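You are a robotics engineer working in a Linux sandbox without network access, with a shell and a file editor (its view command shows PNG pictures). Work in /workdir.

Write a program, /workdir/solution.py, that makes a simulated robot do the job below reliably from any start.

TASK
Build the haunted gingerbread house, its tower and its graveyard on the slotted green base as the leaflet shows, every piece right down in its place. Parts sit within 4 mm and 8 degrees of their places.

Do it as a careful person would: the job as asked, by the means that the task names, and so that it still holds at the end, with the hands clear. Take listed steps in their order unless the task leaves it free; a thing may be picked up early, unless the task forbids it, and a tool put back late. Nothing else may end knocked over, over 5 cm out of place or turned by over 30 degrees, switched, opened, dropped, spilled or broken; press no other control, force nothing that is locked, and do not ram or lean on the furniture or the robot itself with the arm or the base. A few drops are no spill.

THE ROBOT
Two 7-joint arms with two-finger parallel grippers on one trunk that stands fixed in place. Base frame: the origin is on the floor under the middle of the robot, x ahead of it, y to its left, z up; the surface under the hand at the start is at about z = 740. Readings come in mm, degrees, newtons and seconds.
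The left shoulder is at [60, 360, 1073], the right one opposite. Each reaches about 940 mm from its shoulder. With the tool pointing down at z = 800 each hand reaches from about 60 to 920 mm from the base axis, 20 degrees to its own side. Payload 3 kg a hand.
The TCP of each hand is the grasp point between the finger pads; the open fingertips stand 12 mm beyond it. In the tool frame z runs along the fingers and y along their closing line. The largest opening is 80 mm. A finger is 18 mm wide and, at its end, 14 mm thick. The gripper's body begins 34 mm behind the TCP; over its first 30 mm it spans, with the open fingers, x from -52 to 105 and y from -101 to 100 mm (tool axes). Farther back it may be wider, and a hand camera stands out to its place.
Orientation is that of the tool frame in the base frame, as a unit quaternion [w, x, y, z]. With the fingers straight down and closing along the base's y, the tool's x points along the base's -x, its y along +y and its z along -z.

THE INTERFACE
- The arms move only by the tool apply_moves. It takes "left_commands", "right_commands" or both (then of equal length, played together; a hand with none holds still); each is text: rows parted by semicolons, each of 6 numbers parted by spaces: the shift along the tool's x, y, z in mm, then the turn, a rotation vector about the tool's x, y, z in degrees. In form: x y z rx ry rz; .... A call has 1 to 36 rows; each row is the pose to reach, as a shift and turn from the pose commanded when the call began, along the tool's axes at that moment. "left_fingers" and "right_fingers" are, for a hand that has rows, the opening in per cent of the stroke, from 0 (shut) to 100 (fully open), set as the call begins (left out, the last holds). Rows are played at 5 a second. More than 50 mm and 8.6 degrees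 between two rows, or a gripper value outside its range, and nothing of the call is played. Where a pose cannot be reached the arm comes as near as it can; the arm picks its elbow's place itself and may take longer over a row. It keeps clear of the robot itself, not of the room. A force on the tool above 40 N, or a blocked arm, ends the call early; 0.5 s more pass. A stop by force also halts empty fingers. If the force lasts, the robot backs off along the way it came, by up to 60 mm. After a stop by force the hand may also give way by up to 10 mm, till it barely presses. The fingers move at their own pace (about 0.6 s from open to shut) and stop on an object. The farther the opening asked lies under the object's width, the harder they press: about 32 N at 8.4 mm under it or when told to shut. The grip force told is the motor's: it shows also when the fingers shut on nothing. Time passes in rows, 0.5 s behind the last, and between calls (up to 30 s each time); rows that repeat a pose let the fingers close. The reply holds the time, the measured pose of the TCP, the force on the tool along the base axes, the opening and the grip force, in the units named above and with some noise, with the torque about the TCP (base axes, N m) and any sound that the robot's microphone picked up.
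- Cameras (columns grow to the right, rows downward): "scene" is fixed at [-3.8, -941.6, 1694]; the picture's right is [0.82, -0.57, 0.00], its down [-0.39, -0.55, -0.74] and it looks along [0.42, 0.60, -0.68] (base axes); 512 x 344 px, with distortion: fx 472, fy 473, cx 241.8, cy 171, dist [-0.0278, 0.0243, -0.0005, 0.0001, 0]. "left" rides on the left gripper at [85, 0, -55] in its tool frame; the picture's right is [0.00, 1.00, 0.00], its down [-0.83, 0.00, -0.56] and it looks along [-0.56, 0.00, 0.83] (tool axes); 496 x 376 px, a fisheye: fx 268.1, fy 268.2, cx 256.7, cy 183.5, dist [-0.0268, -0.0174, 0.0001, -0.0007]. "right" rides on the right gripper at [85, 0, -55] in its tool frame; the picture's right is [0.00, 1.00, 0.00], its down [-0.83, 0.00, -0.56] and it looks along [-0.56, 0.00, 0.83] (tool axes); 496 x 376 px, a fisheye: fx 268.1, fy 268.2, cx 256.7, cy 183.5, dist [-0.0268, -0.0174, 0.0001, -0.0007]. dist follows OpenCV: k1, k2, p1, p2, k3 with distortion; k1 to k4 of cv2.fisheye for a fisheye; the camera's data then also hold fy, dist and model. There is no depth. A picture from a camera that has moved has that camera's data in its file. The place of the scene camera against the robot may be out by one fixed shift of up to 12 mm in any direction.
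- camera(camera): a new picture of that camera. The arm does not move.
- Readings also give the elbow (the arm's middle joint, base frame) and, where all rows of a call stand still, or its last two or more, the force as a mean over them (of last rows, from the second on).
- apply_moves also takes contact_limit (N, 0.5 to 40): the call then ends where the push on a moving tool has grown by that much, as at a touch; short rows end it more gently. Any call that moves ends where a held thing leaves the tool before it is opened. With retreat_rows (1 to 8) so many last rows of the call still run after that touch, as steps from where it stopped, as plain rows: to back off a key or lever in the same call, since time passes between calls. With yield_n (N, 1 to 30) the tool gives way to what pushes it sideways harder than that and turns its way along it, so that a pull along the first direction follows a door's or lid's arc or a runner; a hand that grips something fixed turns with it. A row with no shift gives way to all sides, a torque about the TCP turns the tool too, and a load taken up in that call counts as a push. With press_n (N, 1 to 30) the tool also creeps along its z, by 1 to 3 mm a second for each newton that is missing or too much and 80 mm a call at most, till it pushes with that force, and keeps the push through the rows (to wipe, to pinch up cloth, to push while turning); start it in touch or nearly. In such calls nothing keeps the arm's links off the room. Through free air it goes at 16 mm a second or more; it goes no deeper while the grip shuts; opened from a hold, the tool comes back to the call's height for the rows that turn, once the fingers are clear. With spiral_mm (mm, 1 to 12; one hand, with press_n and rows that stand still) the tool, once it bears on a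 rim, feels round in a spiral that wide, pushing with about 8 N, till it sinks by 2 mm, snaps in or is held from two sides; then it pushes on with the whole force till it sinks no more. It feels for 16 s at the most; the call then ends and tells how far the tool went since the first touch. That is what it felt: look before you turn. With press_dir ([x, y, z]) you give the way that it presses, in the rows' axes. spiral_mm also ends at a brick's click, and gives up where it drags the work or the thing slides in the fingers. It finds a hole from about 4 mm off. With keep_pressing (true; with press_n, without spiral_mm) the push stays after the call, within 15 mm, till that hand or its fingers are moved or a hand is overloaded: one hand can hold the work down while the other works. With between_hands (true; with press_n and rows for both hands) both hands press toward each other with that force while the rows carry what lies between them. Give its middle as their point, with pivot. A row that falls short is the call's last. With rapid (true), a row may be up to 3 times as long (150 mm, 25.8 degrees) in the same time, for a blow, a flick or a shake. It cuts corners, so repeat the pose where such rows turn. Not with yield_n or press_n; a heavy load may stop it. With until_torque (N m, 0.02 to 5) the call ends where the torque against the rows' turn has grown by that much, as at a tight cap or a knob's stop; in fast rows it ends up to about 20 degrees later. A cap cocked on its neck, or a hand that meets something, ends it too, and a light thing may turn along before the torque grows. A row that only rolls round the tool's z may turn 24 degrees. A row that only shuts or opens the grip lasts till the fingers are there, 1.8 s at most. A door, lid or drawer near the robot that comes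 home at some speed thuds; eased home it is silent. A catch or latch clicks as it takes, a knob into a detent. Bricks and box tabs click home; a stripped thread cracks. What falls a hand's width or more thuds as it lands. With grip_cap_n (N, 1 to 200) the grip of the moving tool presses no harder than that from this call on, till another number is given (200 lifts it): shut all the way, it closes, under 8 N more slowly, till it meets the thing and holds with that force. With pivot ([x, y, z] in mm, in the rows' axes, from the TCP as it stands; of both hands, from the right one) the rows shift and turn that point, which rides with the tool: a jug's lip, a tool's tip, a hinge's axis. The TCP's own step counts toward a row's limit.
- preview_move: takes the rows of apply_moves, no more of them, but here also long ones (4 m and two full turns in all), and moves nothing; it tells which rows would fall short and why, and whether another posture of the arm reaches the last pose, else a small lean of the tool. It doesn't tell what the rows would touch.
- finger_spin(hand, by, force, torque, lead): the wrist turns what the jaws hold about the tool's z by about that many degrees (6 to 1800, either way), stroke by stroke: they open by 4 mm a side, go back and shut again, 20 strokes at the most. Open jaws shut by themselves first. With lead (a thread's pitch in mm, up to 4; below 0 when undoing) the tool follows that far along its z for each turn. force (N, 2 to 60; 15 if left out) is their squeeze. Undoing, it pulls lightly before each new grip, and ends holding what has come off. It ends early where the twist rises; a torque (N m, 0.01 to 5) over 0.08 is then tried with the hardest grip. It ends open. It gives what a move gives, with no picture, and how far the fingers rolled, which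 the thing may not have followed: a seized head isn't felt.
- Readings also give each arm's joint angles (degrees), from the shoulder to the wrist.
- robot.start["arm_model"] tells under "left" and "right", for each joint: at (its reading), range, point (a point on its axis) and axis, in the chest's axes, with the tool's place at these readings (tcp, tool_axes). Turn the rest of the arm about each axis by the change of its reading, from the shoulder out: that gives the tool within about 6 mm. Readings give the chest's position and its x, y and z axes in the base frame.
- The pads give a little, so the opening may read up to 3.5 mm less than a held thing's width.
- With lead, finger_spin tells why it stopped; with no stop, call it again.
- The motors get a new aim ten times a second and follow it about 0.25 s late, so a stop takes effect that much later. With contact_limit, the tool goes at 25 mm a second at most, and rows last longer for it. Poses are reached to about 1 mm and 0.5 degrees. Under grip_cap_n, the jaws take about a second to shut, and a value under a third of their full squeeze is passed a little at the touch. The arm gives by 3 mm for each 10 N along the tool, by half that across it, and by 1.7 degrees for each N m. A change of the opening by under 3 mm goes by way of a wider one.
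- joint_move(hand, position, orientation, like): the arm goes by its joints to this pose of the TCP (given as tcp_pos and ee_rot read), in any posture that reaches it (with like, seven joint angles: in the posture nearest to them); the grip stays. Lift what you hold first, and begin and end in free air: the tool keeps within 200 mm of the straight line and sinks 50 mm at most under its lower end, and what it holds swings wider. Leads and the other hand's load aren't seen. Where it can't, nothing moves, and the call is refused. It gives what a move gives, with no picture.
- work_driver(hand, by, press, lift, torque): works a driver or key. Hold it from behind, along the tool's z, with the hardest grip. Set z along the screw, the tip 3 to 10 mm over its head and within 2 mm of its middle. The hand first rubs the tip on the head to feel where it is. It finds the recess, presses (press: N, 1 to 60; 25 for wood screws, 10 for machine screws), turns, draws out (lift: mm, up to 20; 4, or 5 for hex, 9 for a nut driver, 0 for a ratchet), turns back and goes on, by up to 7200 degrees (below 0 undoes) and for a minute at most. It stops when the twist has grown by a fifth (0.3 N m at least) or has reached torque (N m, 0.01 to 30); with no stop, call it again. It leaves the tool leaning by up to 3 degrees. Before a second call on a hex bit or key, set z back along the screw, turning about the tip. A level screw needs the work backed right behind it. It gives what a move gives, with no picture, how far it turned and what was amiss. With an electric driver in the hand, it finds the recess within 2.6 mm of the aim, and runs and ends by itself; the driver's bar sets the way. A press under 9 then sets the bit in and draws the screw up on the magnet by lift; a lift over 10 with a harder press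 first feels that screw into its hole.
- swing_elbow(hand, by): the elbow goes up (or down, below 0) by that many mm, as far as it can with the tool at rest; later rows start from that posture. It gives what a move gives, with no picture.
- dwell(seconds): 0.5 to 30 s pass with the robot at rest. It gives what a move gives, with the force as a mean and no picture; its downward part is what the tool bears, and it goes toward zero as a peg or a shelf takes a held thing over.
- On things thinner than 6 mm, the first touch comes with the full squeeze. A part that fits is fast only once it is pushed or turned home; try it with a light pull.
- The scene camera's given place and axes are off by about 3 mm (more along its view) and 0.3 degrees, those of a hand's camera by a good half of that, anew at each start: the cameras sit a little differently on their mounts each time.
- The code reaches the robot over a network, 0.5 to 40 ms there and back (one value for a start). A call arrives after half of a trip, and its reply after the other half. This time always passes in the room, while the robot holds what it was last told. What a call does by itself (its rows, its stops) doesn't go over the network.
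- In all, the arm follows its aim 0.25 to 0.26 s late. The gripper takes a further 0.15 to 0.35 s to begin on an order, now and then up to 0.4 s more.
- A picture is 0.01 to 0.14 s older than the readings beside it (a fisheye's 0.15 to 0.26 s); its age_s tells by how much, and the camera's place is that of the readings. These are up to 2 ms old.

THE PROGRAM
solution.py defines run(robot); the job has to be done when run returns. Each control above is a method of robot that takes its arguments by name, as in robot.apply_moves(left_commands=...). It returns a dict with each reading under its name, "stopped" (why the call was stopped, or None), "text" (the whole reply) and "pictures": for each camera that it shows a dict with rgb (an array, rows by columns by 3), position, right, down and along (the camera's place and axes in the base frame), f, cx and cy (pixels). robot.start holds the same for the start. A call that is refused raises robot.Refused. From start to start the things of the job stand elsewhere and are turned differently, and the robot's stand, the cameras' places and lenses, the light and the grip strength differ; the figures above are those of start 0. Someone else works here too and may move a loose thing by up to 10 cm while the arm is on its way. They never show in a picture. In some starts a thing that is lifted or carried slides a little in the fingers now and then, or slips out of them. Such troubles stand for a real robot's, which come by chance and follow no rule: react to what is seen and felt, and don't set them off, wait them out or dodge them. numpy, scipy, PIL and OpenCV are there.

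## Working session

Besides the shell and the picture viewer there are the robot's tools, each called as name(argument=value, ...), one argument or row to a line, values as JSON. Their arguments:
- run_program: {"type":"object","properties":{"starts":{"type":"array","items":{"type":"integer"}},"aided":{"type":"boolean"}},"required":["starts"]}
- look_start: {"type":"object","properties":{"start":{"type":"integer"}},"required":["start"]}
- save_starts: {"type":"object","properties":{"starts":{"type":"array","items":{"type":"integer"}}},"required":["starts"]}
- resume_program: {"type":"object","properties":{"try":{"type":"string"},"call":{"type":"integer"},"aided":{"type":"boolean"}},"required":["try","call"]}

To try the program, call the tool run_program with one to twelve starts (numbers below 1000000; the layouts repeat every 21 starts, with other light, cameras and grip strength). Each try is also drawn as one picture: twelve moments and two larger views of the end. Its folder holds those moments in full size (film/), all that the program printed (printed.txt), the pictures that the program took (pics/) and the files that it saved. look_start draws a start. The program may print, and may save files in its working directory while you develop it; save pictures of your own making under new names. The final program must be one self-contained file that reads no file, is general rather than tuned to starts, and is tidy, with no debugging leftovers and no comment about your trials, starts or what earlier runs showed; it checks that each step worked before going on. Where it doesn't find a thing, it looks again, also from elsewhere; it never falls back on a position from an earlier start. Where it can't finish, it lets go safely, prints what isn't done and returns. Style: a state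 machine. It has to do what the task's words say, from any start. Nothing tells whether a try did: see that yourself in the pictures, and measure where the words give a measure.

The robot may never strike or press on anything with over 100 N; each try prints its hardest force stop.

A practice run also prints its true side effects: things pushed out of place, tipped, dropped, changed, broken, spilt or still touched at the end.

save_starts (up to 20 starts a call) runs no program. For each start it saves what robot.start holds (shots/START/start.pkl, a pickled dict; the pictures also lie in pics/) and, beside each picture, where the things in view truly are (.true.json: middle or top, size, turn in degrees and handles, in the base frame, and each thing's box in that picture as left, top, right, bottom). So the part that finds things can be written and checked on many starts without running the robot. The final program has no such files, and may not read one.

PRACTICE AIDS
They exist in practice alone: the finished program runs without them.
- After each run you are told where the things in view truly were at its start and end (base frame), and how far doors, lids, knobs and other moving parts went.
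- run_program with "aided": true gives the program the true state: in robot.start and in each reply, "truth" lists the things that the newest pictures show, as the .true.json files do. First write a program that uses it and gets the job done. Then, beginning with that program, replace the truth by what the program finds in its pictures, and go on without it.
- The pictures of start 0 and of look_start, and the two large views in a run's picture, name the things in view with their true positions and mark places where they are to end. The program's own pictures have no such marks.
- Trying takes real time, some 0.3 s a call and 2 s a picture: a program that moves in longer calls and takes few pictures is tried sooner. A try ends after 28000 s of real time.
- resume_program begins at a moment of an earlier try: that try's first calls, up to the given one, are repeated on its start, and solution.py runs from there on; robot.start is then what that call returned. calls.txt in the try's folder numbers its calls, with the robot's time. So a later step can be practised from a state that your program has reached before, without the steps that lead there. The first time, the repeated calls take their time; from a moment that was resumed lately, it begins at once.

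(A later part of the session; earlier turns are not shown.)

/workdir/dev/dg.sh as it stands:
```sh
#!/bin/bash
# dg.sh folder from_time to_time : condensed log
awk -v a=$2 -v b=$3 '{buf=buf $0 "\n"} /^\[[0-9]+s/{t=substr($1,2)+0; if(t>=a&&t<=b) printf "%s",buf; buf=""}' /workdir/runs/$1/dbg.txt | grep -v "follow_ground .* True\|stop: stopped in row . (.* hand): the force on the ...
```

View /workdir/runs/016_start73/film.png

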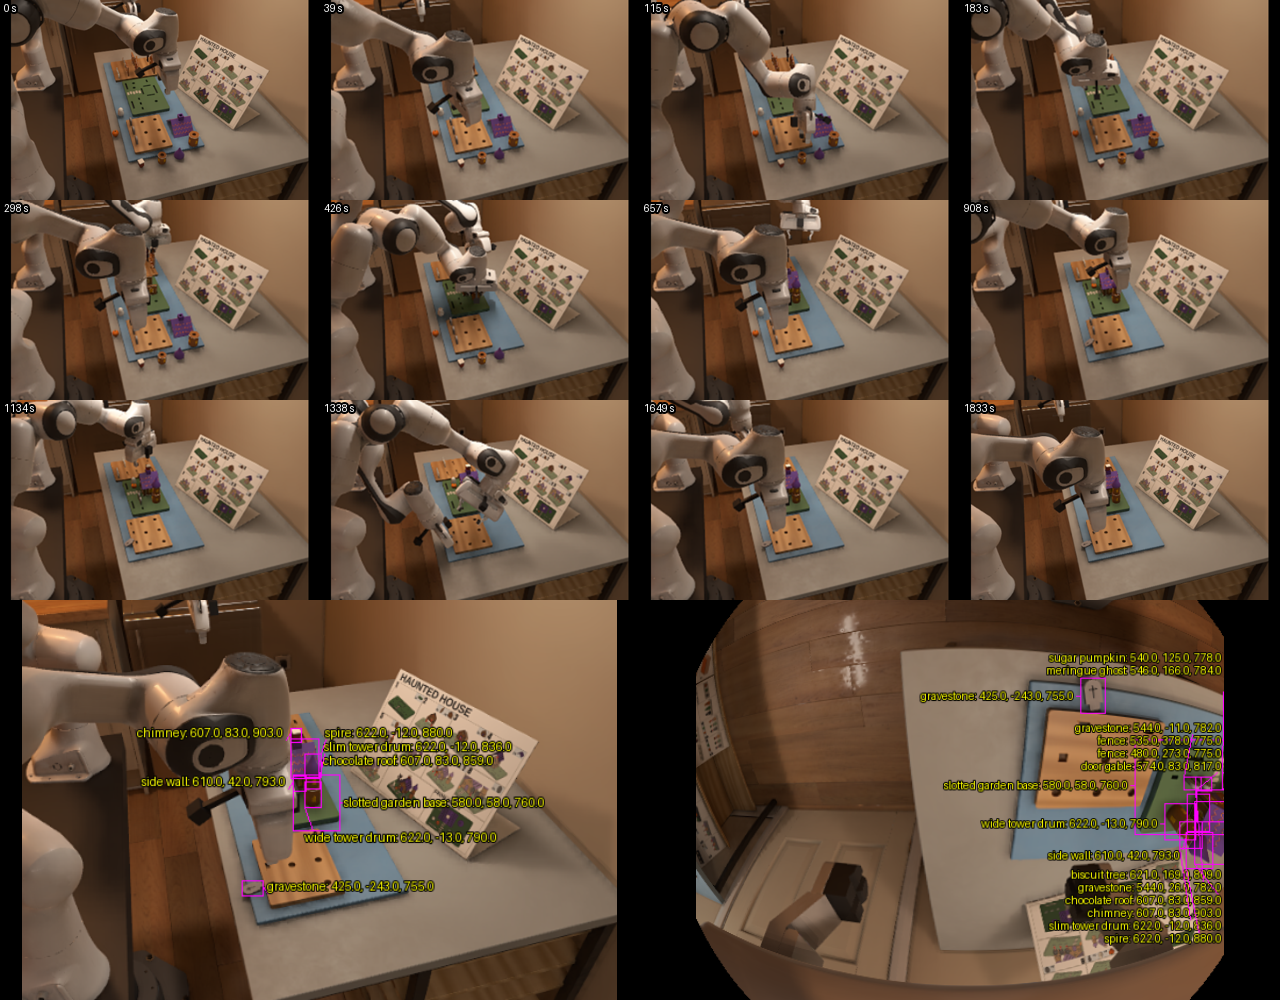

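```bash
cd /workdir/runs; /workdir/dev/dg.sh 016_start79 130 1500 120 | grep -v "^confirm.*True\|\] pick\|\] carry\|\] insert\|\] check\|\] recover" | sed -n '10,110p'
```

```text
!! carry: the right arm was stopped on its way: the arm fell short
measure_load side wall p29 True [-0.3,-1.1,-0.1,-1.4,0.5,-0.0] e0.51 n784  
stop: row 1 (left hand): it sank and bears again,or is held from F [-0.1,0,1.7] spiral [[-2.8,0.8,-9.3]]
release [-1.1,-2.4,-0.2,-0.9,0.3,0.5] F [-0.1,0,1.7] gap 60.4 lean 1
measure_seat side wall p31 True [-0.2,1.0,0,0.3,-0.5,-0.3] e0.63 n923 w0.88 
[262s c140 p31] plan side wall left cost 0.2 w61 lean 1 -> base side wall step 2
measure_load side wall p34 True [0.3,-0.1,-0.8,1.9,-0.7,-0.2] e0.43 n1183  
release [0.6,-0.4,-1.6,0,-0.1,-0.0] F [-0.8,2.3,2.8] gap 60.4 lean 2
measure_seat side wall p36 True [-0.3,0.7,1.3,0,0.2,0.2] e0.73 n1067 w0.85 
[291s c166 p36] plan side wall left cost 3.9 w61 lean 10 -> base side wall step 2
[318s c179 p37] draw
confirm slim drum p47 False [0,0,0,0,0,-0.0] e-0.55 n637 w-0.54 faced 17.5
search slim drum p47 True ([588.7,-23.9,768.0],89,False) e0.69 n568 w1.04 faced 56.2
search slim drum p48 True ([588.5,-23.9,768.0],90,False) e0.68 n715 w1.07 faced 88.1
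[395s c215 p48] survey
[395s c215 p48] plan side wall left cost 0.0 w7 lean 0 -> base side wall step 2
measure_load side wall p51 True [-0.2,0.1,0.8,-0.1,-0.5,0.1] e0.66 n1006  
release [-0.3,0.4,0,0,-0.1,-0.3] F [-0.2,-0.3,0.6] gap 6.7 lean 1
measure_seat side wall p53 True [-0.3,0,-0.1,0.2,-0.1,-0.1] e0.69 n890 w0.90 
[431s c239 p53] plan side wall left cost 1.1 w7 lean 30 -> base side wall step 2
measure_load side wall p56 True [1.4,-0.2,0,0,-0.3,0.1] e0.78 n762  
release [0.1,0.6,0.3,0.1,-0.2,0.0] F [0.2,-0.2,0.5] gap 6.3 lean 30
measure_seat side wall p58 True [0.2,0.7,-0.3,1.0,0.2,-0.0] e0.74 n970 w0.89 
[476s c265 p58] plan window gable left cost 0.0 w7 lean 0 -> base window gable step 2
measure_load window gable p61 True [0.0,0.9,-0.2,0,0.2,-0.0] e0.43 n1257  
release [-0.3,-0.3,0.1,0,0,-0.1] F [-0.1,0.9,0.5] gap 6.8 lean 0
measure_seat window gable p63 True [0.2,-0.1,0,0.2,-0.2,-0.1] e0.81 n863 w0.93 
[506s c287 p63] plan door gable left cost 0.0 w7 lean 0 -> base door gable step 3
measure_load door gable p66 True [0.0,0.8,-0.5,-0.1,0.3,-0.1] e0.45 n1291  
release [0.6,-0.6,0.3,-0.2,-0.1,0.2] F [1.3,0,0.8] gap 6.7 lean 0
measure_seat door gable p68 True [-0.2,0.3,-0.1,0.2,0.1,-0.2] e0.70 n1055 w0.86 
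[545s c314 p68] plan roof right cost 0.5 w22 lean 14 -> base roof step 4
measure_load roof p71 True [-0.1,0.2,-1.0,0.2,0,0.1] e0.77 n1137  
release [-0.6,-1.7,0.4,-0.1,0.4,-0.1] F [-0.4,0.2,0.3] gap 22.1 lean 20
measure_seat roof p73 True [0.2,0.5,0,0.1,-0.5,-0.0] e0.86 n1115 w1.19 
[586s c341 p73] plan wide drum right cost 3.6 w40 lean 15 -> bench pumpkin step 0
!! carry: the left arm was stopped on its way: the arm fell short
!! carry: the left arm was stopped on its way: the arm fell short
!! carry: the left arm was stopped on its way: the arm fell short
measure_load wide drum p76 True [-0.1,0.8,-0.3,0.2,0,-1.4] e0.71 n469  faced 54.0
release [-0.7,-0.3,-0.1,0.3,0.1,0.0] F [-0.1,1.0,-0.1] gap 39.4 lean 15
measure_seat wide drum p78 True [0.1,0.2,0.2,-0.3,0,3.0] e0.82 n487 w1.19 faced 48.5
[649s c374 p78] plan wide drum right cost 3.5 w40 lean 0 -> bench pumpkin step 0
measure_load wide drum p81 True [0.7,-0.9,0.3,-0.9,-0.6,-1.4] e0.76 n455  faced 44.7
release [-0.8,0.3,0.3,0.1,0,-0.3] F [0.5,0.5,0.4] gap 39.0 lean 1
measure_seat wide drum p83 True [-0.1,0,-0.2,0.1,-0.1,-1.2] e0.87 n442 w1.26 faced 33.9
[701s c402 p83] plan wide drum left cost 0.5 w40 lean 0 -> base wide drum step 5
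measure_load wide drum p86 True [0.7,-0.2,0.6,-0.3,-0.4,-1.5] e0.31 n441  faced 50.2
stop: row 1 (left hand): it sank and bears again,or is held from F [0.0,-0.3,0.4] spiral [[2.5,-2.8,-9.5]]
release [3.5,-1.0,0.3,-0.2,-0.5,-0.0] F [0.0,-0.3,0.4] gap 39.5 lean 0
measure_seat wide drum p88 True [-2.0,0.5,-0.5,0.7,0.8,-1.5] e0.53 n432 w0.93 faced 43.0
[744s c428 p88] plan slim drum right cost 11.7 w32 lean 14 -> bench slim drum step 0
!! carry: the left arm was stopped on its way: the arm fell short
!! carry: the left arm was stopped on its way: the arm fell short
!! carry: the left arm was stopped on its way: the arm fell short
measure_load slim drum p91 True [-0.4,-0.6,0,-0.2,0.3,-0.1] e0.18 n325  faced 20.3
release [0.3,-0.3,-0.5,-0.3,0,-0.1] F [-0.3,-0.3,0.5] gap 30.9 lean 13
[821s c462 p91] plan slim drum right cost 11.9 w32 lean 12 -> bench slim drum step 0
!! carry: the left arm was stopped on its way: the arm fell short
!! carry: the left arm was stopped on its way: the arm fell short
!! carry: the left arm was stopped on its way: the arm fell short
measure_load slim drum p94 True [0.3,0.1,-0.1,0.8,-0.3,-3.0] e0.19 n309  faced 25.4
!! carry: there is nowhere to put the slim drum as it is held
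!! carry: there is nowhere to put the slim drum as it is held
!! carry: there is nowhere to put the slim drum as it is held
release [-0.6,0.1,3.4,1.0,-0.3,-3.1] F [-0.2,0,-0.6] gap 30.9 lean 19
search slim drum p96 True ([619.3,-51.4,768.0],90,False) e0.47 n246 w0.58 faced 7.4
search slim drum p97 True ([587.9,-31.0,768.5],91,False) e0.65 n499 w0.98 faced 54.6
search slim drum p98 True ([588.4,-30.4,768.0],88,False) e0.61 n639 w0.96 faced 66.2
[898s c505 p98] find
[898s c505 p98] plan slim drum right cost 14.2 w32 lean 19 -> bench slim drum step 0
measure_load slim drum p101 True [0.2,-0.5,0.7,0.2,-0.1,0.0] e0.83 n342  faced 32.5
release [-1.0,0,-0.2,-0.2,0,-0.2] F [0.4,-0.7,0.9] gap 30.7 lean 0
[946s c527 p101] plan slim drum right cost 2.0 w32 lean 45 -> wide drum slim drum step 5
measure_load slim drum p104 True [1.2,0.4,-1.0,0.6,-0.9,1.5] e0.37 n460  faced 56.0
release [-0.3,-0.2,0.2,-0.5,0.1,0.2] F [0.7,0,0.3] gap 31.2 lean 45
measure_seat slim drum p106 True [0.0,0.4,-0.2,0.7,-0.1,-0.2] e0.76 n379 w1.12 faced 45.8
[1000s c555 p106] plan spire left cost 0.3 w42 lean 15 -> slim drum spire step 6
measure_load spire p109 True [2.0,0.1,4.0,0.2,15.4,-0.0] e0.54 n391  
measure_load spire p111 True [1.6,-0.2,-1.3,-0.2,-14.1,-0.1] e0.73 n359  
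measure_load spire p113 True [-0.6,0,-1.5,1.1,3.9,-0.0] e0.47 n429  
stop: None F [-0.5,1.1,4.6] press []
release [0.6,-0.2,3.5,0,0,-0.1] F [-0.5,1.1,4.6] gap 40.6 lean 20
measure_seat spire p115 True [-0.8,1.3,-3.3,1.1,0.1,0.1] e0.71 n370 w0.93 
[1063s c593 p115] plan chimney right cost 4.0 w22 lean 15 -> roof chimney step 6
measure_load chimney p118 True [-0.4,0.8,1.6,-1.0,0.5,-0.4] e0.83 n257  
release [0.8,-0.5,1.0,0,0,-0.1] F [-0.2,-0.2,1.3] gap 21.6 lean 69
measure_seat chimney p120 True [-1.1,-1.5,-0.8,1.9,0,-0.0] e0.72 n329 w0.97 
[1107s c621 p120] plan pumpkin left cost 3.0 w29 lean 45 -> base pumpkin step 7
measure_load pumpkin p123 True [0.0,0.8,-0.4,0.2,0.3,0.0] e0.84 n183  faced 2.3
release [-0.3,0,-0.4,-0.1,-0.2,-0.1] F [0.7,-0.7,4.0] gap 27.5 lean 44
measure_seat pumpkin p125 True [-0.3,0,0.4,0.1,0.2,0.1] e0.86 n192 w1.08 faced 2.3
[1152s c649 p125] plan ghost right cost 9.6 w27 lean 25 -> bench spire step 0
measure_load ghost p128 True [-0.2,-0.5,-0.5,-3.4,-1.3,0.1] e0.68 n247  faced 3.9
!! carry: the left arm was stopped on its way: the arm fell short
measure_load ghost p130 True [-0.1,1.2,1.4,5.0,0.2,0.0] e0.21 n215  faced 3.9
measure_load ghost p132 True [0.2,-0.4,-0.9,-3.0,-0.7,-0.0] e0.54 n243  faced 3.9
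release [-0.2,0.1,1.6,0.4,-0.1,-0.2] F [0.2,0.7,0.4] gap 25.0 lean 77
measure_seat ghost p134 True [-0.1,-0.4,-1.2,-0.3,0.1,-1.3] e0.64 n306 w0.96 faced 2.4
[1246s c691 p134] plan ghost right cost 0.8 w25 lean 15 -> base ghost step 7
measure_load ghost p137 True [0.2,0.3,0,0.1,-0.2,0.1] e0.77 n224  faced 1.7
```

```bash
cd /workdir; wc -c dev/src/*.py; ls dev runs
```

```text
  9375 dev/src/10_geom.py
 11042 dev/src/20_kit.py
  9417 dev/src/30_arm.py
 11863 dev/src/40_world.py
  9956 dev/src/45_plan.py
  9086 dev/src/50_body.py
 19021 dev/src/60_view.py
 11129 dev/src/70_search.py
 15168 dev/src/80_eyes.py
 15083 dev/src/90_builder.py
121140 total
dev:
a.png
b.png
basemap.py
bench.py
build.py
c.png
c1.py
c2.py
cal.py
cam.py
col1.py
col2.py
data.py
dg.sh
dims.py
e1.py
ed.py
exp1.py
exp2.py
face.py
feas.py
held.py
hooks.py
lay.py
lay2.py
leaf.py
mk.py
mv.py
p1.py
p2.py
p3.py
p4.py
pal.py
probe.py
probe2.py
probe3.py
probe4.py
res.py
roof.py
rp.py
rt.py
s1.py
s2.py
s3.py
sheet.py
sheet_left0.png
sheet_left1.png
sheet_right0.png
sheet_right1.png
sheet_scene0.png
sheet_scene1.png
sol.py
src
t.py
t1.py
tw.py
unroll.py
v1.py
v2.py
why.py
x1.py
x2.py

runs:
002_start1
004_start0
005_start0
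006_start21
007_start21
008_start21
009_start28
010_start19
011_start19
012_start42
012_start43
012_start44
012_start45
012_start46
012_start47
012_start48
012_start49
012_start50
012_start51
012_start52
013_start53
013_start54
013_start55
013_start56
013_start57
013_start58
013_start59
013_start60
013_start61
013_start62
013_start63
014_start64
015_start65
015_start68
015_start69
015_start70
016_start67
016_start71
016_start72
016_start73
016_start74
016_start79
017_start67
018_start0
```

```bash
cd /workdir/dev; cat src/10_geom.py src/20_kit.py
```

```text
"""Builds the haunted gingerbread house on its slotted base, in the order of the leaflet.

Every part is modelled as a few convex solids. The models are fitted to the hand cameras'
pictures, grasps are chosen against them, and a state machine (class Builder) takes each part
from where it is seen to its place. Lengths are in mm, angles in degrees, poses are 4x4 matrices.
"""
from collections import Counter
from copy import deepcopy
from dataclasses import dataclass, field
from enum import Enum, auto
from functools import cache, cached_property, lru_cache
from itertools import product

import cv2
import numpy as np
from scipy.sparse.csgraph import dijkstra
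from scipy.spatial import ConvexHull
from scipy.spatial.transform import Rotation

# ----------------------------------------------------------------------------------------------
# Geometry
# ----------------------------------------------------------------------------------------------

UP = np.array([0.0, 0.0, 1.0])


def pose_of(place=(0, 0, 0), rotation=np.eye(3)):
    pose = np.eye(4)
    pose[:3, :3], pose[:3, 3] = rotation, place
    return pose


def shift(x=0.0, y=0.0, z=0.0):
    return pose_of((x, y, z))


def turn(x=0.0, y=0.0, z=0.0):
    """The turn by a rotation vector, as a pose."""
    return pose_of(rotation=Rotation.from_rotvec([x, y, z], degrees=True).as_matrix())


def inverse(pose):
    return np.linalg.inv(pose)


def carry(pose, points):
    """The points, given in the frame of the pose (or of each pose), in the frame outside it."""
    place = pose[:3, 3] if pose.ndim == 2 else pose[..., None, :3, 3]
    return points @ np.swapaxes(pose[..., :3, :3], -1, -2) + place


def unit(vectors):
    return vectors / np.maximum(np.linalg.norm(vectors, axis=-1, keepdims=True), 1e-9)


def dot(a, b):
    return (a * b).sum(-1)


def rotation_vector(rotation):
    return Rotation.from_matrix(rotation).as_rotvec(degrees=True)


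def angle_between(a, b):
    return np.degrees(np.arccos(np.clip(dot(unit(a), unit(b)), -1, 1)))


def yaw_of(pose):
    return np.degrees(np.arctan2(pose[1, 0], pose[0, 0]))


def apart(a, b):
    """The distance and the angle between two poses."""
    return np.linalg.norm(a[:3, 3] - b[:3, 3]), np.linalg.norm(rotation_vector(a[:3, :3].T @ b[:3, :3]))


def along_line(a, b, spacing):
    """Points spread evenly between a and b, and the length that each stands for."""
    length = np.linalg.norm(b - a)
    count = max(1, round(length / spacing))
    return a + np.outer((np.arange(count) + 0.5) / count, b - a), length / count


# A point on an edge: its direction, the normals of the two faces, and the way into the material.
EDGE = np.dtype([("at", float, 3), ("along", float, 3), ("one", float, 3), ("other", float, 3),
                 ("inward", float, 3), ("length", float), ("colour", int)])
# A point on a face.
SPOT = np.dtype([("at", float, 3), ("normal", float, 3), ("area", float), ("colour", int)])


def edge_points(a, b, one, other, inward, colour, spacing):
    points, length = along_line(a, b, spacing)
    return [(p, unit(b - a), one, other, unit(inward), length, colour) for p in points]


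class Solid:
    """A convex piece of one colour."""

    def __init__(self, corners, colour, spacing=3.5):
        hull = ConvexHull(np.array(corners, float))
        self.colour, self.corners = colour, hull.points[hull.vertices]
        self.planes = np.unique(hull.equations.round(4), axis=0)
        edges, spots = [], []
        for i, triangle in enumerate(hull.simplices):
            normal = hull.equations[i, :3]
            for k, j in enumerate(hull.neighbors[i]):
                beside = hull.equations[j, :3]
                if j > i and normal @ beside < 0.9999:
                    a, b = hull.points[np.delete(triangle, k)]
                    edges += edge_points(a, b, normal, beside, -normal - beside, colour, spacing)
            a, b, c = hull.points[triangle]
            area = np.linalg.norm(np.cross(b - a, c - a)) / 2
            count = max(1, round(area / (1.6 * spacing) ** 2))
            for n in range(count):
                u, v = np.sqrt((n + 0.5) / count), (0.5 + 0.618 * n) % 1
                spots.append((a + u * (b - a + v * (c - b)), normal, area / count, colour))
        self.edges, self.spots = np.array(edges, EDGE), np.array(spots, SPOT)

    def outside(self, points):
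        """How far the points lie outside the solid (below zero: inside)."""
        return (points @ self.planes[:, :3].T + self.planes[:, 3]).max(-1)

    def entry(self, eye, rays):
        """How far each ray from the eye runs until it enters the solid (inf if it misses)."""
        slope = rays @ self.planes[:, :3].T
        reach = -(eye @ self.planes[:, :3].T + self.planes[:, 3]) / np.where(slope == 0, 1e-12, slope)
        enter = np.where(slope < 0, reach, 0).max(1)
        return np.where(enter < np.where(slope >= 0, reach, np.inf).min(1), enter, np.inf)


def block(x, y, z, colour, spacing=3.5):
    return Solid(list(product(x, y, z)), colour, spacing)


def square(width, z, colour):
    return block((-width / 2, width / 2), (-width / 2, width / 2), z, colour)


def plate(outline, thickness, colour):
    """A flat piece with this outline in x and z."""
    return Solid([(x, y, z) for x, z in outline for y in (-thickness / 2, thickness / 2)], colour)


def circle(radius, count=20):
    angles = np.linspace(0, 2 * np.pi, count, endpoint=False)
    return radius * np.column_stack([np.cos(angles), np.sin(angles)])


def lathe(profile, colour):
    """A round piece about z with this profile of radius and height."""
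    return Solid([(x, y, z) for radius, z in profile for x, y in circle(radius)], colour)


def rectangle(width, depth):
    return np.array([(-1, -1), (1, -1), (1, 1), (-1, 1)]) * (width / 2, depth / 2)


def slab(x, y, z, rounding, colour):
    """A level board with rounded corners."""
    ring = circle(rounding, 12)
    inner = product((x[0] + rounding, x[1] - rounding), (y[0] + rounding, y[1] - rounding))
    return Solid([(u, v, w) for corner in inner for u, v in ring + corner for w in z], colour, 9)


def rim(outline, middle, colour):
    """The edge points of a level outline that has this colour around it."""
    corners = np.column_stack([outline, np.zeros(len(outline))]) + middle
    edges = []
    for a, b in zip(corners, np.roll(corners, -1, 0)):
        edges += edge_points(a, b, UP, -UP, np.cross(b - a, UP), colour, 6.0)
    return np.array(edges, EDGE)


def piping(outline, colour):
    """The points of a raised line that runs round this outline in x and z on both faces of a panel."""
    edges = []
    for side in (-1, 1):
        corners, face = np.array([(x, 4 * side, z) for x, z in outline], float), np.array([0.0, side, 0])
        for a, b in zip(corners, np.roll(corners, -1, 0)):
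            edges += edge_points(a, b, face, -face, np.cross(b - a, face) - face, colour, 4.5)
    return np.array(edges, EDGE)


class Shape:
    """Convex solids that move as one, and rims drawn on them."""

    def __init__(self, solids, rims=()):
        self.solids = solids
        self.corners = np.concatenate([s.corners for s in solids])
        self.middle = (self.corners.min(0) + self.corners.max(0)) / 2
        self.radius = np.linalg.norm(self.corners - self.middle, axis=1).max()
        edges, spots = np.concatenate([s.edges for s in solids]), np.concatenate([s.spots for s in solids])
        self.spots = spots[self.outside(spots["at"] + 0.3 * spots["normal"]) > 0]
        self.edges = np.concatenate([edges, *rims])
        self.skin = np.concatenate([self.corners, edges["at"], self.spots["at"]])

    def outside(self, points):
        return np.min([s.outside(points) for s in self.solids], axis=0)

    def entry(self, pose, eye, rays):
        """How far each ray runs until it meets the shape at this pose."""
        eye, rays = carry(inverse(pose), eye), rays @ pose[:3, :3]
        reach = np.full(len(rays), np.inf)
        near = np.linalg.norm(np.cross(rays, self.middle - eye), axis=1) < self.radius
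        if near.any():
            reach[near] = np.min([s.entry(eye, rays[near]) for s in self.solids], axis=0)
        return reach

    def outline(self, pose, eye):
        """The edge points of the shape at this pose that the eye sees against something else."""
        eye, edges = carry(inverse(pose), eye), self.edges
        sight = unit(edges["at"] - eye)
        keep = dot(sight, edges["one"]) * dot(sight, edges["other"]) < 0
        edges, sight = edges[keep], sight[keep]
        outward = np.cross(sight, edges["along"])
        edges["length"] *= np.linalg.norm(outward, axis=1)
        outward = -unit(outward) * np.sign(dot(outward, edges["inward"]))[:, None]
        flat = dot(edges["one"], edges["other"]) < -0.999
        beside, reach = unit(edges["at"] + 0.7 * outward - eye), np.linalg.norm(edges["at"] - eye, axis=1)
        keep = np.ones(len(edges), bool)
        for solid in self.solids:
            met = solid.entry(eye, beside)
            hidden = np.where(edges["colour"] == solid.colour, met < np.inf, met < reach + 1)
            keep &= np.where(flat, met > reach - 6, ~hidden)
        edges = edges[keep]
        edges["at"], edges["along"] = carry(pose, edges["at"]), edges["along"] @ pose[:3, :3].T
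        edges["inward"] = -outward[keep] @ pose[:3, :3].T
        return edges


# ----------------------------------------------------------------------------------------------
# The kit. A part's frame has z up and its origin where the part's tab or peg meets its body.
# ----------------------------------------------------------------------------------------------

PALE, BLUE, WOOD, GREEN, BISCUIT, PURPLE, ORANGE, BRICK, STONE, LIQUORICE, YELLOW, BLACK, ICING = range(13)

TABLE_Z, RACK_Z, BASE_Z = 740.0, 764.5, 768.0
PEG, PANEL, PLAY = 9.5, 7.0, 1.0


@dataclass(eq=False)
class Kind:
    """A sort of part.
    holds: places for the pads, as (middle, heading of the closing line, its slant, cost).
    peg: the length of its tab, or the sort of its peg.
    sides: in how many headings it has the same form; faces: in how many it also looks the same.
    rests: the tilts at which it can rest. marks: spots of colour that tell how it is turned."""
    name: str
    shape: Shape
    holds: list
    peg: object = None
    sides: int = 2
    faces: int = 2
    rests: tuple = (0, 90)
    marks: np.ndarray = None

    def twist(self, steps):
        return turn(z=360 * steps / self.sides)

    def fits(self, peg):
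        """Whether it can stand in the slot or hole that is made for this tab or peg."""
        if all(isinstance(length, (int, float)) for length in (peg, self.peg)):
            return peg >= self.peg
        return peg is not None and peg == self.peg


ACROSS, ALONG, ROUND = 0, 90, 24


def tab(length, colour):
    return block((-length / 2, length / 2), (-PANEL / 2, PANEL / 2), (-PEG, 0), colour)


def round_peg(colour):
    return lathe([(6.0, -PEG), (6.9, 1 - PEG), (6.9, 0)], colour)


def marks(colour, *places):
    """Spots of this colour at these (place, normal)."""
    return np.array([(place, normal, 1, colour) for place, normal in places], SPOT)


def face_holds(*places):
    """Holds across a panel's thickness at these (x, z, cost) and at their mirror images."""
    return [((side * x, 0, z), ACROSS, 0, cost) for x, z, cost in places for side in {1, -1 if x else 1}]


def middle_holds(heading, *places):
    """Holds on a part's axis at these (z, cost)."""
    return [((0, 0, z), heading, 0, cost) for z, cost in places]


def gable(name, tab_length):
    wall = plate([(-45, 0), (45, 0), (45, 59.5), (0, 104.5), (-45, 59.5)], PANEL, BISCUIT)
    holds = face_holds((0, 84, 0), (0, 91, 0.2), (12, 76, 0.1), (23, 65, 0.1), (34, 52, 0.3), (34, 32, 0.5))
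    holds += [((side * 15.2, 0, 77.5), ALONG, side * 22.5, 5) for side in (-1, 1)]
    icing = piping([(-42, 4), (42, 4), (42, 58), (0, 100), (-42, 58)], ICING)
    return Kind(name, Shape([wall, tab(tab_length, BISCUIT)], [icing]), holds, tab_length)


def side_wall():
    wall = block((-30.5, 30.5), (-PANEL / 2, PANEL / 2), (0, 58), BISCUIT)
    holds = face_holds((0, 47, 0), (0, 53, 0.2), (20, 48, 0.2), (23, 53, 0.4))
    holds += middle_holds(ALONG, (47, 0.2), (53, 0.3), (32, 0.2))
    icing = piping([(-27.5, 4), (27.5, 4), (27.5, 55), (-27.5, 55)], ICING)
    return Kind("side wall", Shape([wall, tab(40, BISCUIT)], [icing]), holds, 40)


def fence():
    solids = [tab(56, STONE), block((-36.5, 36.5), (-PANEL / 2, PANEL / 2), (0, 7), STONE),
              block((-36.5, 36.5), (-PANEL / 2, PANEL / 2), (14.5, 19), STONE)]
    solids += [plate([(x - 3.5, 7), (x + 3.5, 7), (x + 3.5, 23), (x, 28.5), (x - 3.5, 23)], PANEL, STONE)
               for x in range(-33, 34, 11)]
    holds = face_holds((0, 14, 0), (0, 20, 0.2), (11, 16, 0.1), (22, 16, 0.2), (27.5, 19, 0.4))
    return Kind("fence", Shape(solids), holds + middle_holds(ALONG, (15, 0.8), (19, 0.9)), 56)


def gravestone():
    head = [(x, 22 + z) for x, z in circle(13, 16) if z > -1] + [(-13, 0), (13, 0)]
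    holds = face_holds((0, 20, 0), (0, 27, 0.1), (6, 23, 0.2), (8, 27, 0.3))
    holds += middle_holds(ALONG, (18, 0.1), (25, 0.3))
    holds += [((rise * np.sin(np.radians(slant)), 0, 22 + rise * np.cos(np.radians(slant))), ALONG, slant, 1.0)
              for slant in (-30, -20, 20, 30) for rise in (6,)]
    return Kind("gravestone", Shape([plate(head, PANEL, STONE), tab(16, STONE)]), holds, 16)


def tree():
    solids = [tab(21.5, LIQUORICE), block((-12.5, 12.5), (-PANEL / 2, PANEL / 2), (0, 6), LIQUORICE),
              plate([(-5, 6), (5, 6), (4.2, 79), (0, 82), (-4.2, 79)], PANEL, LIQUORICE)]
    for side in (-1, 1):
        for a, b, radius in (((0, 32), (18, 44), 3), ((18, 44), (20, 58), 3),
                             ((0, 62), (12, 73), 2.6), ((12, 73), (13.5, 87), 2.6)):
            ends = [(side * (x + u), z + v) for x, z in (a, b) for u, v in circle(radius, 8)]
            solids.append(plate(ends, PANEL, LIQUORICE))
    holds = face_holds((0, 68, 0), (0, 75, 0.2), (0, 58, 0.2)) + middle_holds(ALONG, (81, 0.7), (55, 0.5))
    return Kind("tree", Shape(solids), holds, 21.5)


def roof():
    slopes = [plate([(0, 51), (0, 58.2), (side * 58.2, 0), (side * 51, 0)], 91.5, PURPLE) for side in (-1, 1)]
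    holds = middle_holds(ACROSS, (68, 0.1), (71, 0.2)) + middle_holds(ALONG, (63, 0), (67, 0.1))
    return Kind("roof", Shape(slopes + [square(22, (48, 72.4), PURPLE)]), holds, rests=(0,))


def drum(name, radius, height, window_z):
    body = lathe([(radius, 0), (radius, height)], BISCUIT)
    holds = middle_holds(ACROSS, (height - 22, 0), (height - 13, 0.05), (height - 6, 0.3))

    def around(headings, *heights):
        normals = [turn(z=heading)[:3, 0] for heading in headings]
        return [(radius * normal + z * UP, normal) for normal in normals for z in heights]

    across = [heading + 57 * aside / radius for heading in range(0, 360, 90) for aside in range(-4, 5, 2)]
    windows, ring = around(across, window_z - 5, window_z + 4), around(range(0, 360, 9), height - 1.3)
    looks = np.concatenate([marks(YELLOW, *windows), marks(ICING, *ring)])
    return Kind(name, Shape([body, round_peg(BISCUIT)]), holds, "round", ROUND, 4, (0, 90, 180), looks)


def spire():
    solids = [lathe([(20.3, 0), (21.2, 5), (19.3, 11), (15, 18), (9.2, 26)], PURPLE),
              lathe([(9.2, 26), (0.8, 48.4)], PURPLE), round_peg(PURPLE)]
    return Kind("spire", Shape(solids), middle_holds(ACROSS, (7, 0), (11, 0.1)), "round", ROUND, ROUND, (0, 31, 116))


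def chimney():
    cap = [(x, y, z) for width, z in ((21.6, 19.7), (21.6, 23), (19.6, 24.5)) for x, y in rectangle(width, width)]
    solids = [square(12, (-PEG, 0), BRICK), square(18, (0, 19.7), BRICK), Solid(cap, PALE)]
    return Kind("chimney", Shape(solids), middle_holds(ACROSS, (17, 0), (22, 0.1)), "square", 4, 4, (0, 84, 180))


def pumpkin():
    solids = [lathe([(8, 0), (12.7, 4), (14.3, 9), (14.2, 13), (12.4, 18), (7, 21)], ORANGE), round_peg(ORANGE),
              square(3.4, (20.5, 27), ORANGE)]
    holds = middle_holds(ACROSS, (12, 0), (15, 0.2))
    return Kind("pumpkin", Shape(solids), holds, "round", ROUND, ROUND, (0, 58, 145), marks(BLACK, ((0, 0, 23), UP)))


def ghost():
    body = lathe([(14.4, 0), (13.2, 12), (11.7, 22), (9.8, 29), (7.4, 34), (4.4, 37), (1, 38.8)], PALE)
    holds = middle_holds(ACROSS, (13, 0), (19, 0.1), (24, 0.4))
    face = marks(BLACK, ((-4.3, -10.1, 27.3), (-0.4, -0.9, 0.2)), ((4.3, -10.1, 27.3), (0.4, -0.9, 0.2)),
                 ((0, -12.2, 20.3), (0, -1, 0.1)))
    return Kind("ghost", Shape([body, round_peg(PALE)]), holds, "round", ROUND, 1, (0, 98), face)


KINDS = {kind.name: kind for kind in (
    side_wall(), gable("window gable", 70), gable("door gable", 50), roof(), drum("wide drum", 20, 52, 22),
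    drum("slim drum", 16, 40, 19), spire(), chimney(), pumpkin(), ghost(), tree(), gravestone(), fence())}


@dataclass(eq=False)
class Place:
    """Where a part may be put: its pose on the base, on the bench or on the part named. The leaflet's
    places have the number of their step and, once it is there, their part. Where there is no
    socket, the part just lies."""
    step: int
    kind: str
    pose: np.ndarray
    on: str = "base"
    socket: bool = True
    part: object = None


def leaflet_places():
    return [Place(2, "side wall", shift(16.5, 30) @ turn(z=90)), Place(2, "side wall", shift(-66.5, 30) @ turn(z=90)),
            Place(2, "window gable", shift(-25, 65)), Place(3, "door gable", shift(-25, -5)),
            Place(4, "roof", shift(-25, 30, 53.2)),
            Place(5, "wide drum", shift(72, 42)), Place(5, "slim drum", shift(z=52), "wide drum"),
            Place(6, "spire", shift(z=40), "slim drum"), Place(6, "chimney", shift(z=72.6), "roof"),
            Place(7, "pumpkin", shift(-66, -40)), Place(7, "ghost", shift(-108, -34)),
            Place(7, "tree", shift(-110, 40)),
            Place(8, "gravestone", shift(32, -36)), Place(8, "gravestone", shift(70, -36)),
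            Place(8, "gravestone", shift(108, -36)),
            Place(9, "fence", shift(-90, -76)), Place(9, "fence", shift(70, -76))]


def base_shape():
    """The green base, with its origin in the middle of its top."""
    slots = [(-25, 65, 70, PANEL), (-25, -5, 50, PANEL), (-66.5, 30, PANEL, 40), (16.5, 30, PANEL, 40),
             (-110, 40, 22, PANEL), (32, -36, 16, PANEL), (70, -36, 16, PANEL), (108, -36, 16, PANEL),
             (-90, -76, 56, PANEL), (70, -76, 56, PANEL)]
    rims = [rim(rectangle(w + PLAY, d + PLAY), (x, y, 0), GREEN) for x, y, w, d in slots]
    rims += [rim(circle(7.7, 12), (x, y, 0), GREEN) for x, y in ((72, 42), (-108, -34), (-66, -40))]
    rims += [rim(rectangle(23.1, 10.6), (-25 + 2 * (-1) ** n, -20 - 15 * n, 0.6), GREEN) for n in range(5)]
    return Shape([slab((-142, 142), (-92, 92), (-16, 0), 8, GREEN)], rims)


# The bench is the mat with its two racks; its origin is the mat's middle, level with the racks' tops.
RACK_SLOTS = [("window gable", -215, 100), ("tree", -320, 100), ("door gable", -215, 10), ("side wall", -320, 10),
              ("side wall", -215, -45), ("fence", -320, -45), ("fence", -215, -100),
              ("gravestone", 195, -112), ("gravestone", 253, -112), ("gravestone", 311, -112)]
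RACK_HOLES = [("wide drum", 195, 0), ("slim drum", 265, 0), ("spire", 335, 0), ("pumpkin", 195, -60), ("ghost", 265, -60),
              ("chimney", 335, -60)]


def bench_shape():
    slabs = [slab((-387, 387), (-162, 162), (-24.5, -12.5), 5, BLUE),
             slab((-365, -164), (-122, 122), (-12.5, 0), 6, WOOD), slab((165, 365), (-130, 30), (-12.5, 0), 6, WOOD)]
    return Shape(slabs, [rim(rectangle(13, 13) if name == "chimney" else circle(7.7, 12), (x, y, 0), WOOD)
                         for name, x, y in RACK_HOLES])


def leaflet_shape():
    """The leaning sheet and its green view from above, with the origin in the middle of its foot."""
    lean = shift(z=2) @ turn(x=-28.5)
    boxes = ((((-210, 210), (0, 3), (0, 299)), PALE), (((73, 179), (-1.5, 0), (12, 80)), GREEN),
             (((95, 137), (-2, -1.5), (41, 74)), PURPLE))
    return Shape([Solid(carry(lean, np.array(list(product(*box)), float)), colour, 9) for box, colour in boxes])


BASE, BENCH, LEAFLET = base_shape(), bench_shape(), leaflet_shape()
PATH = Shape([block((-39, -11), (-86, -14), (0, 0.6), PALE, 100)])
```

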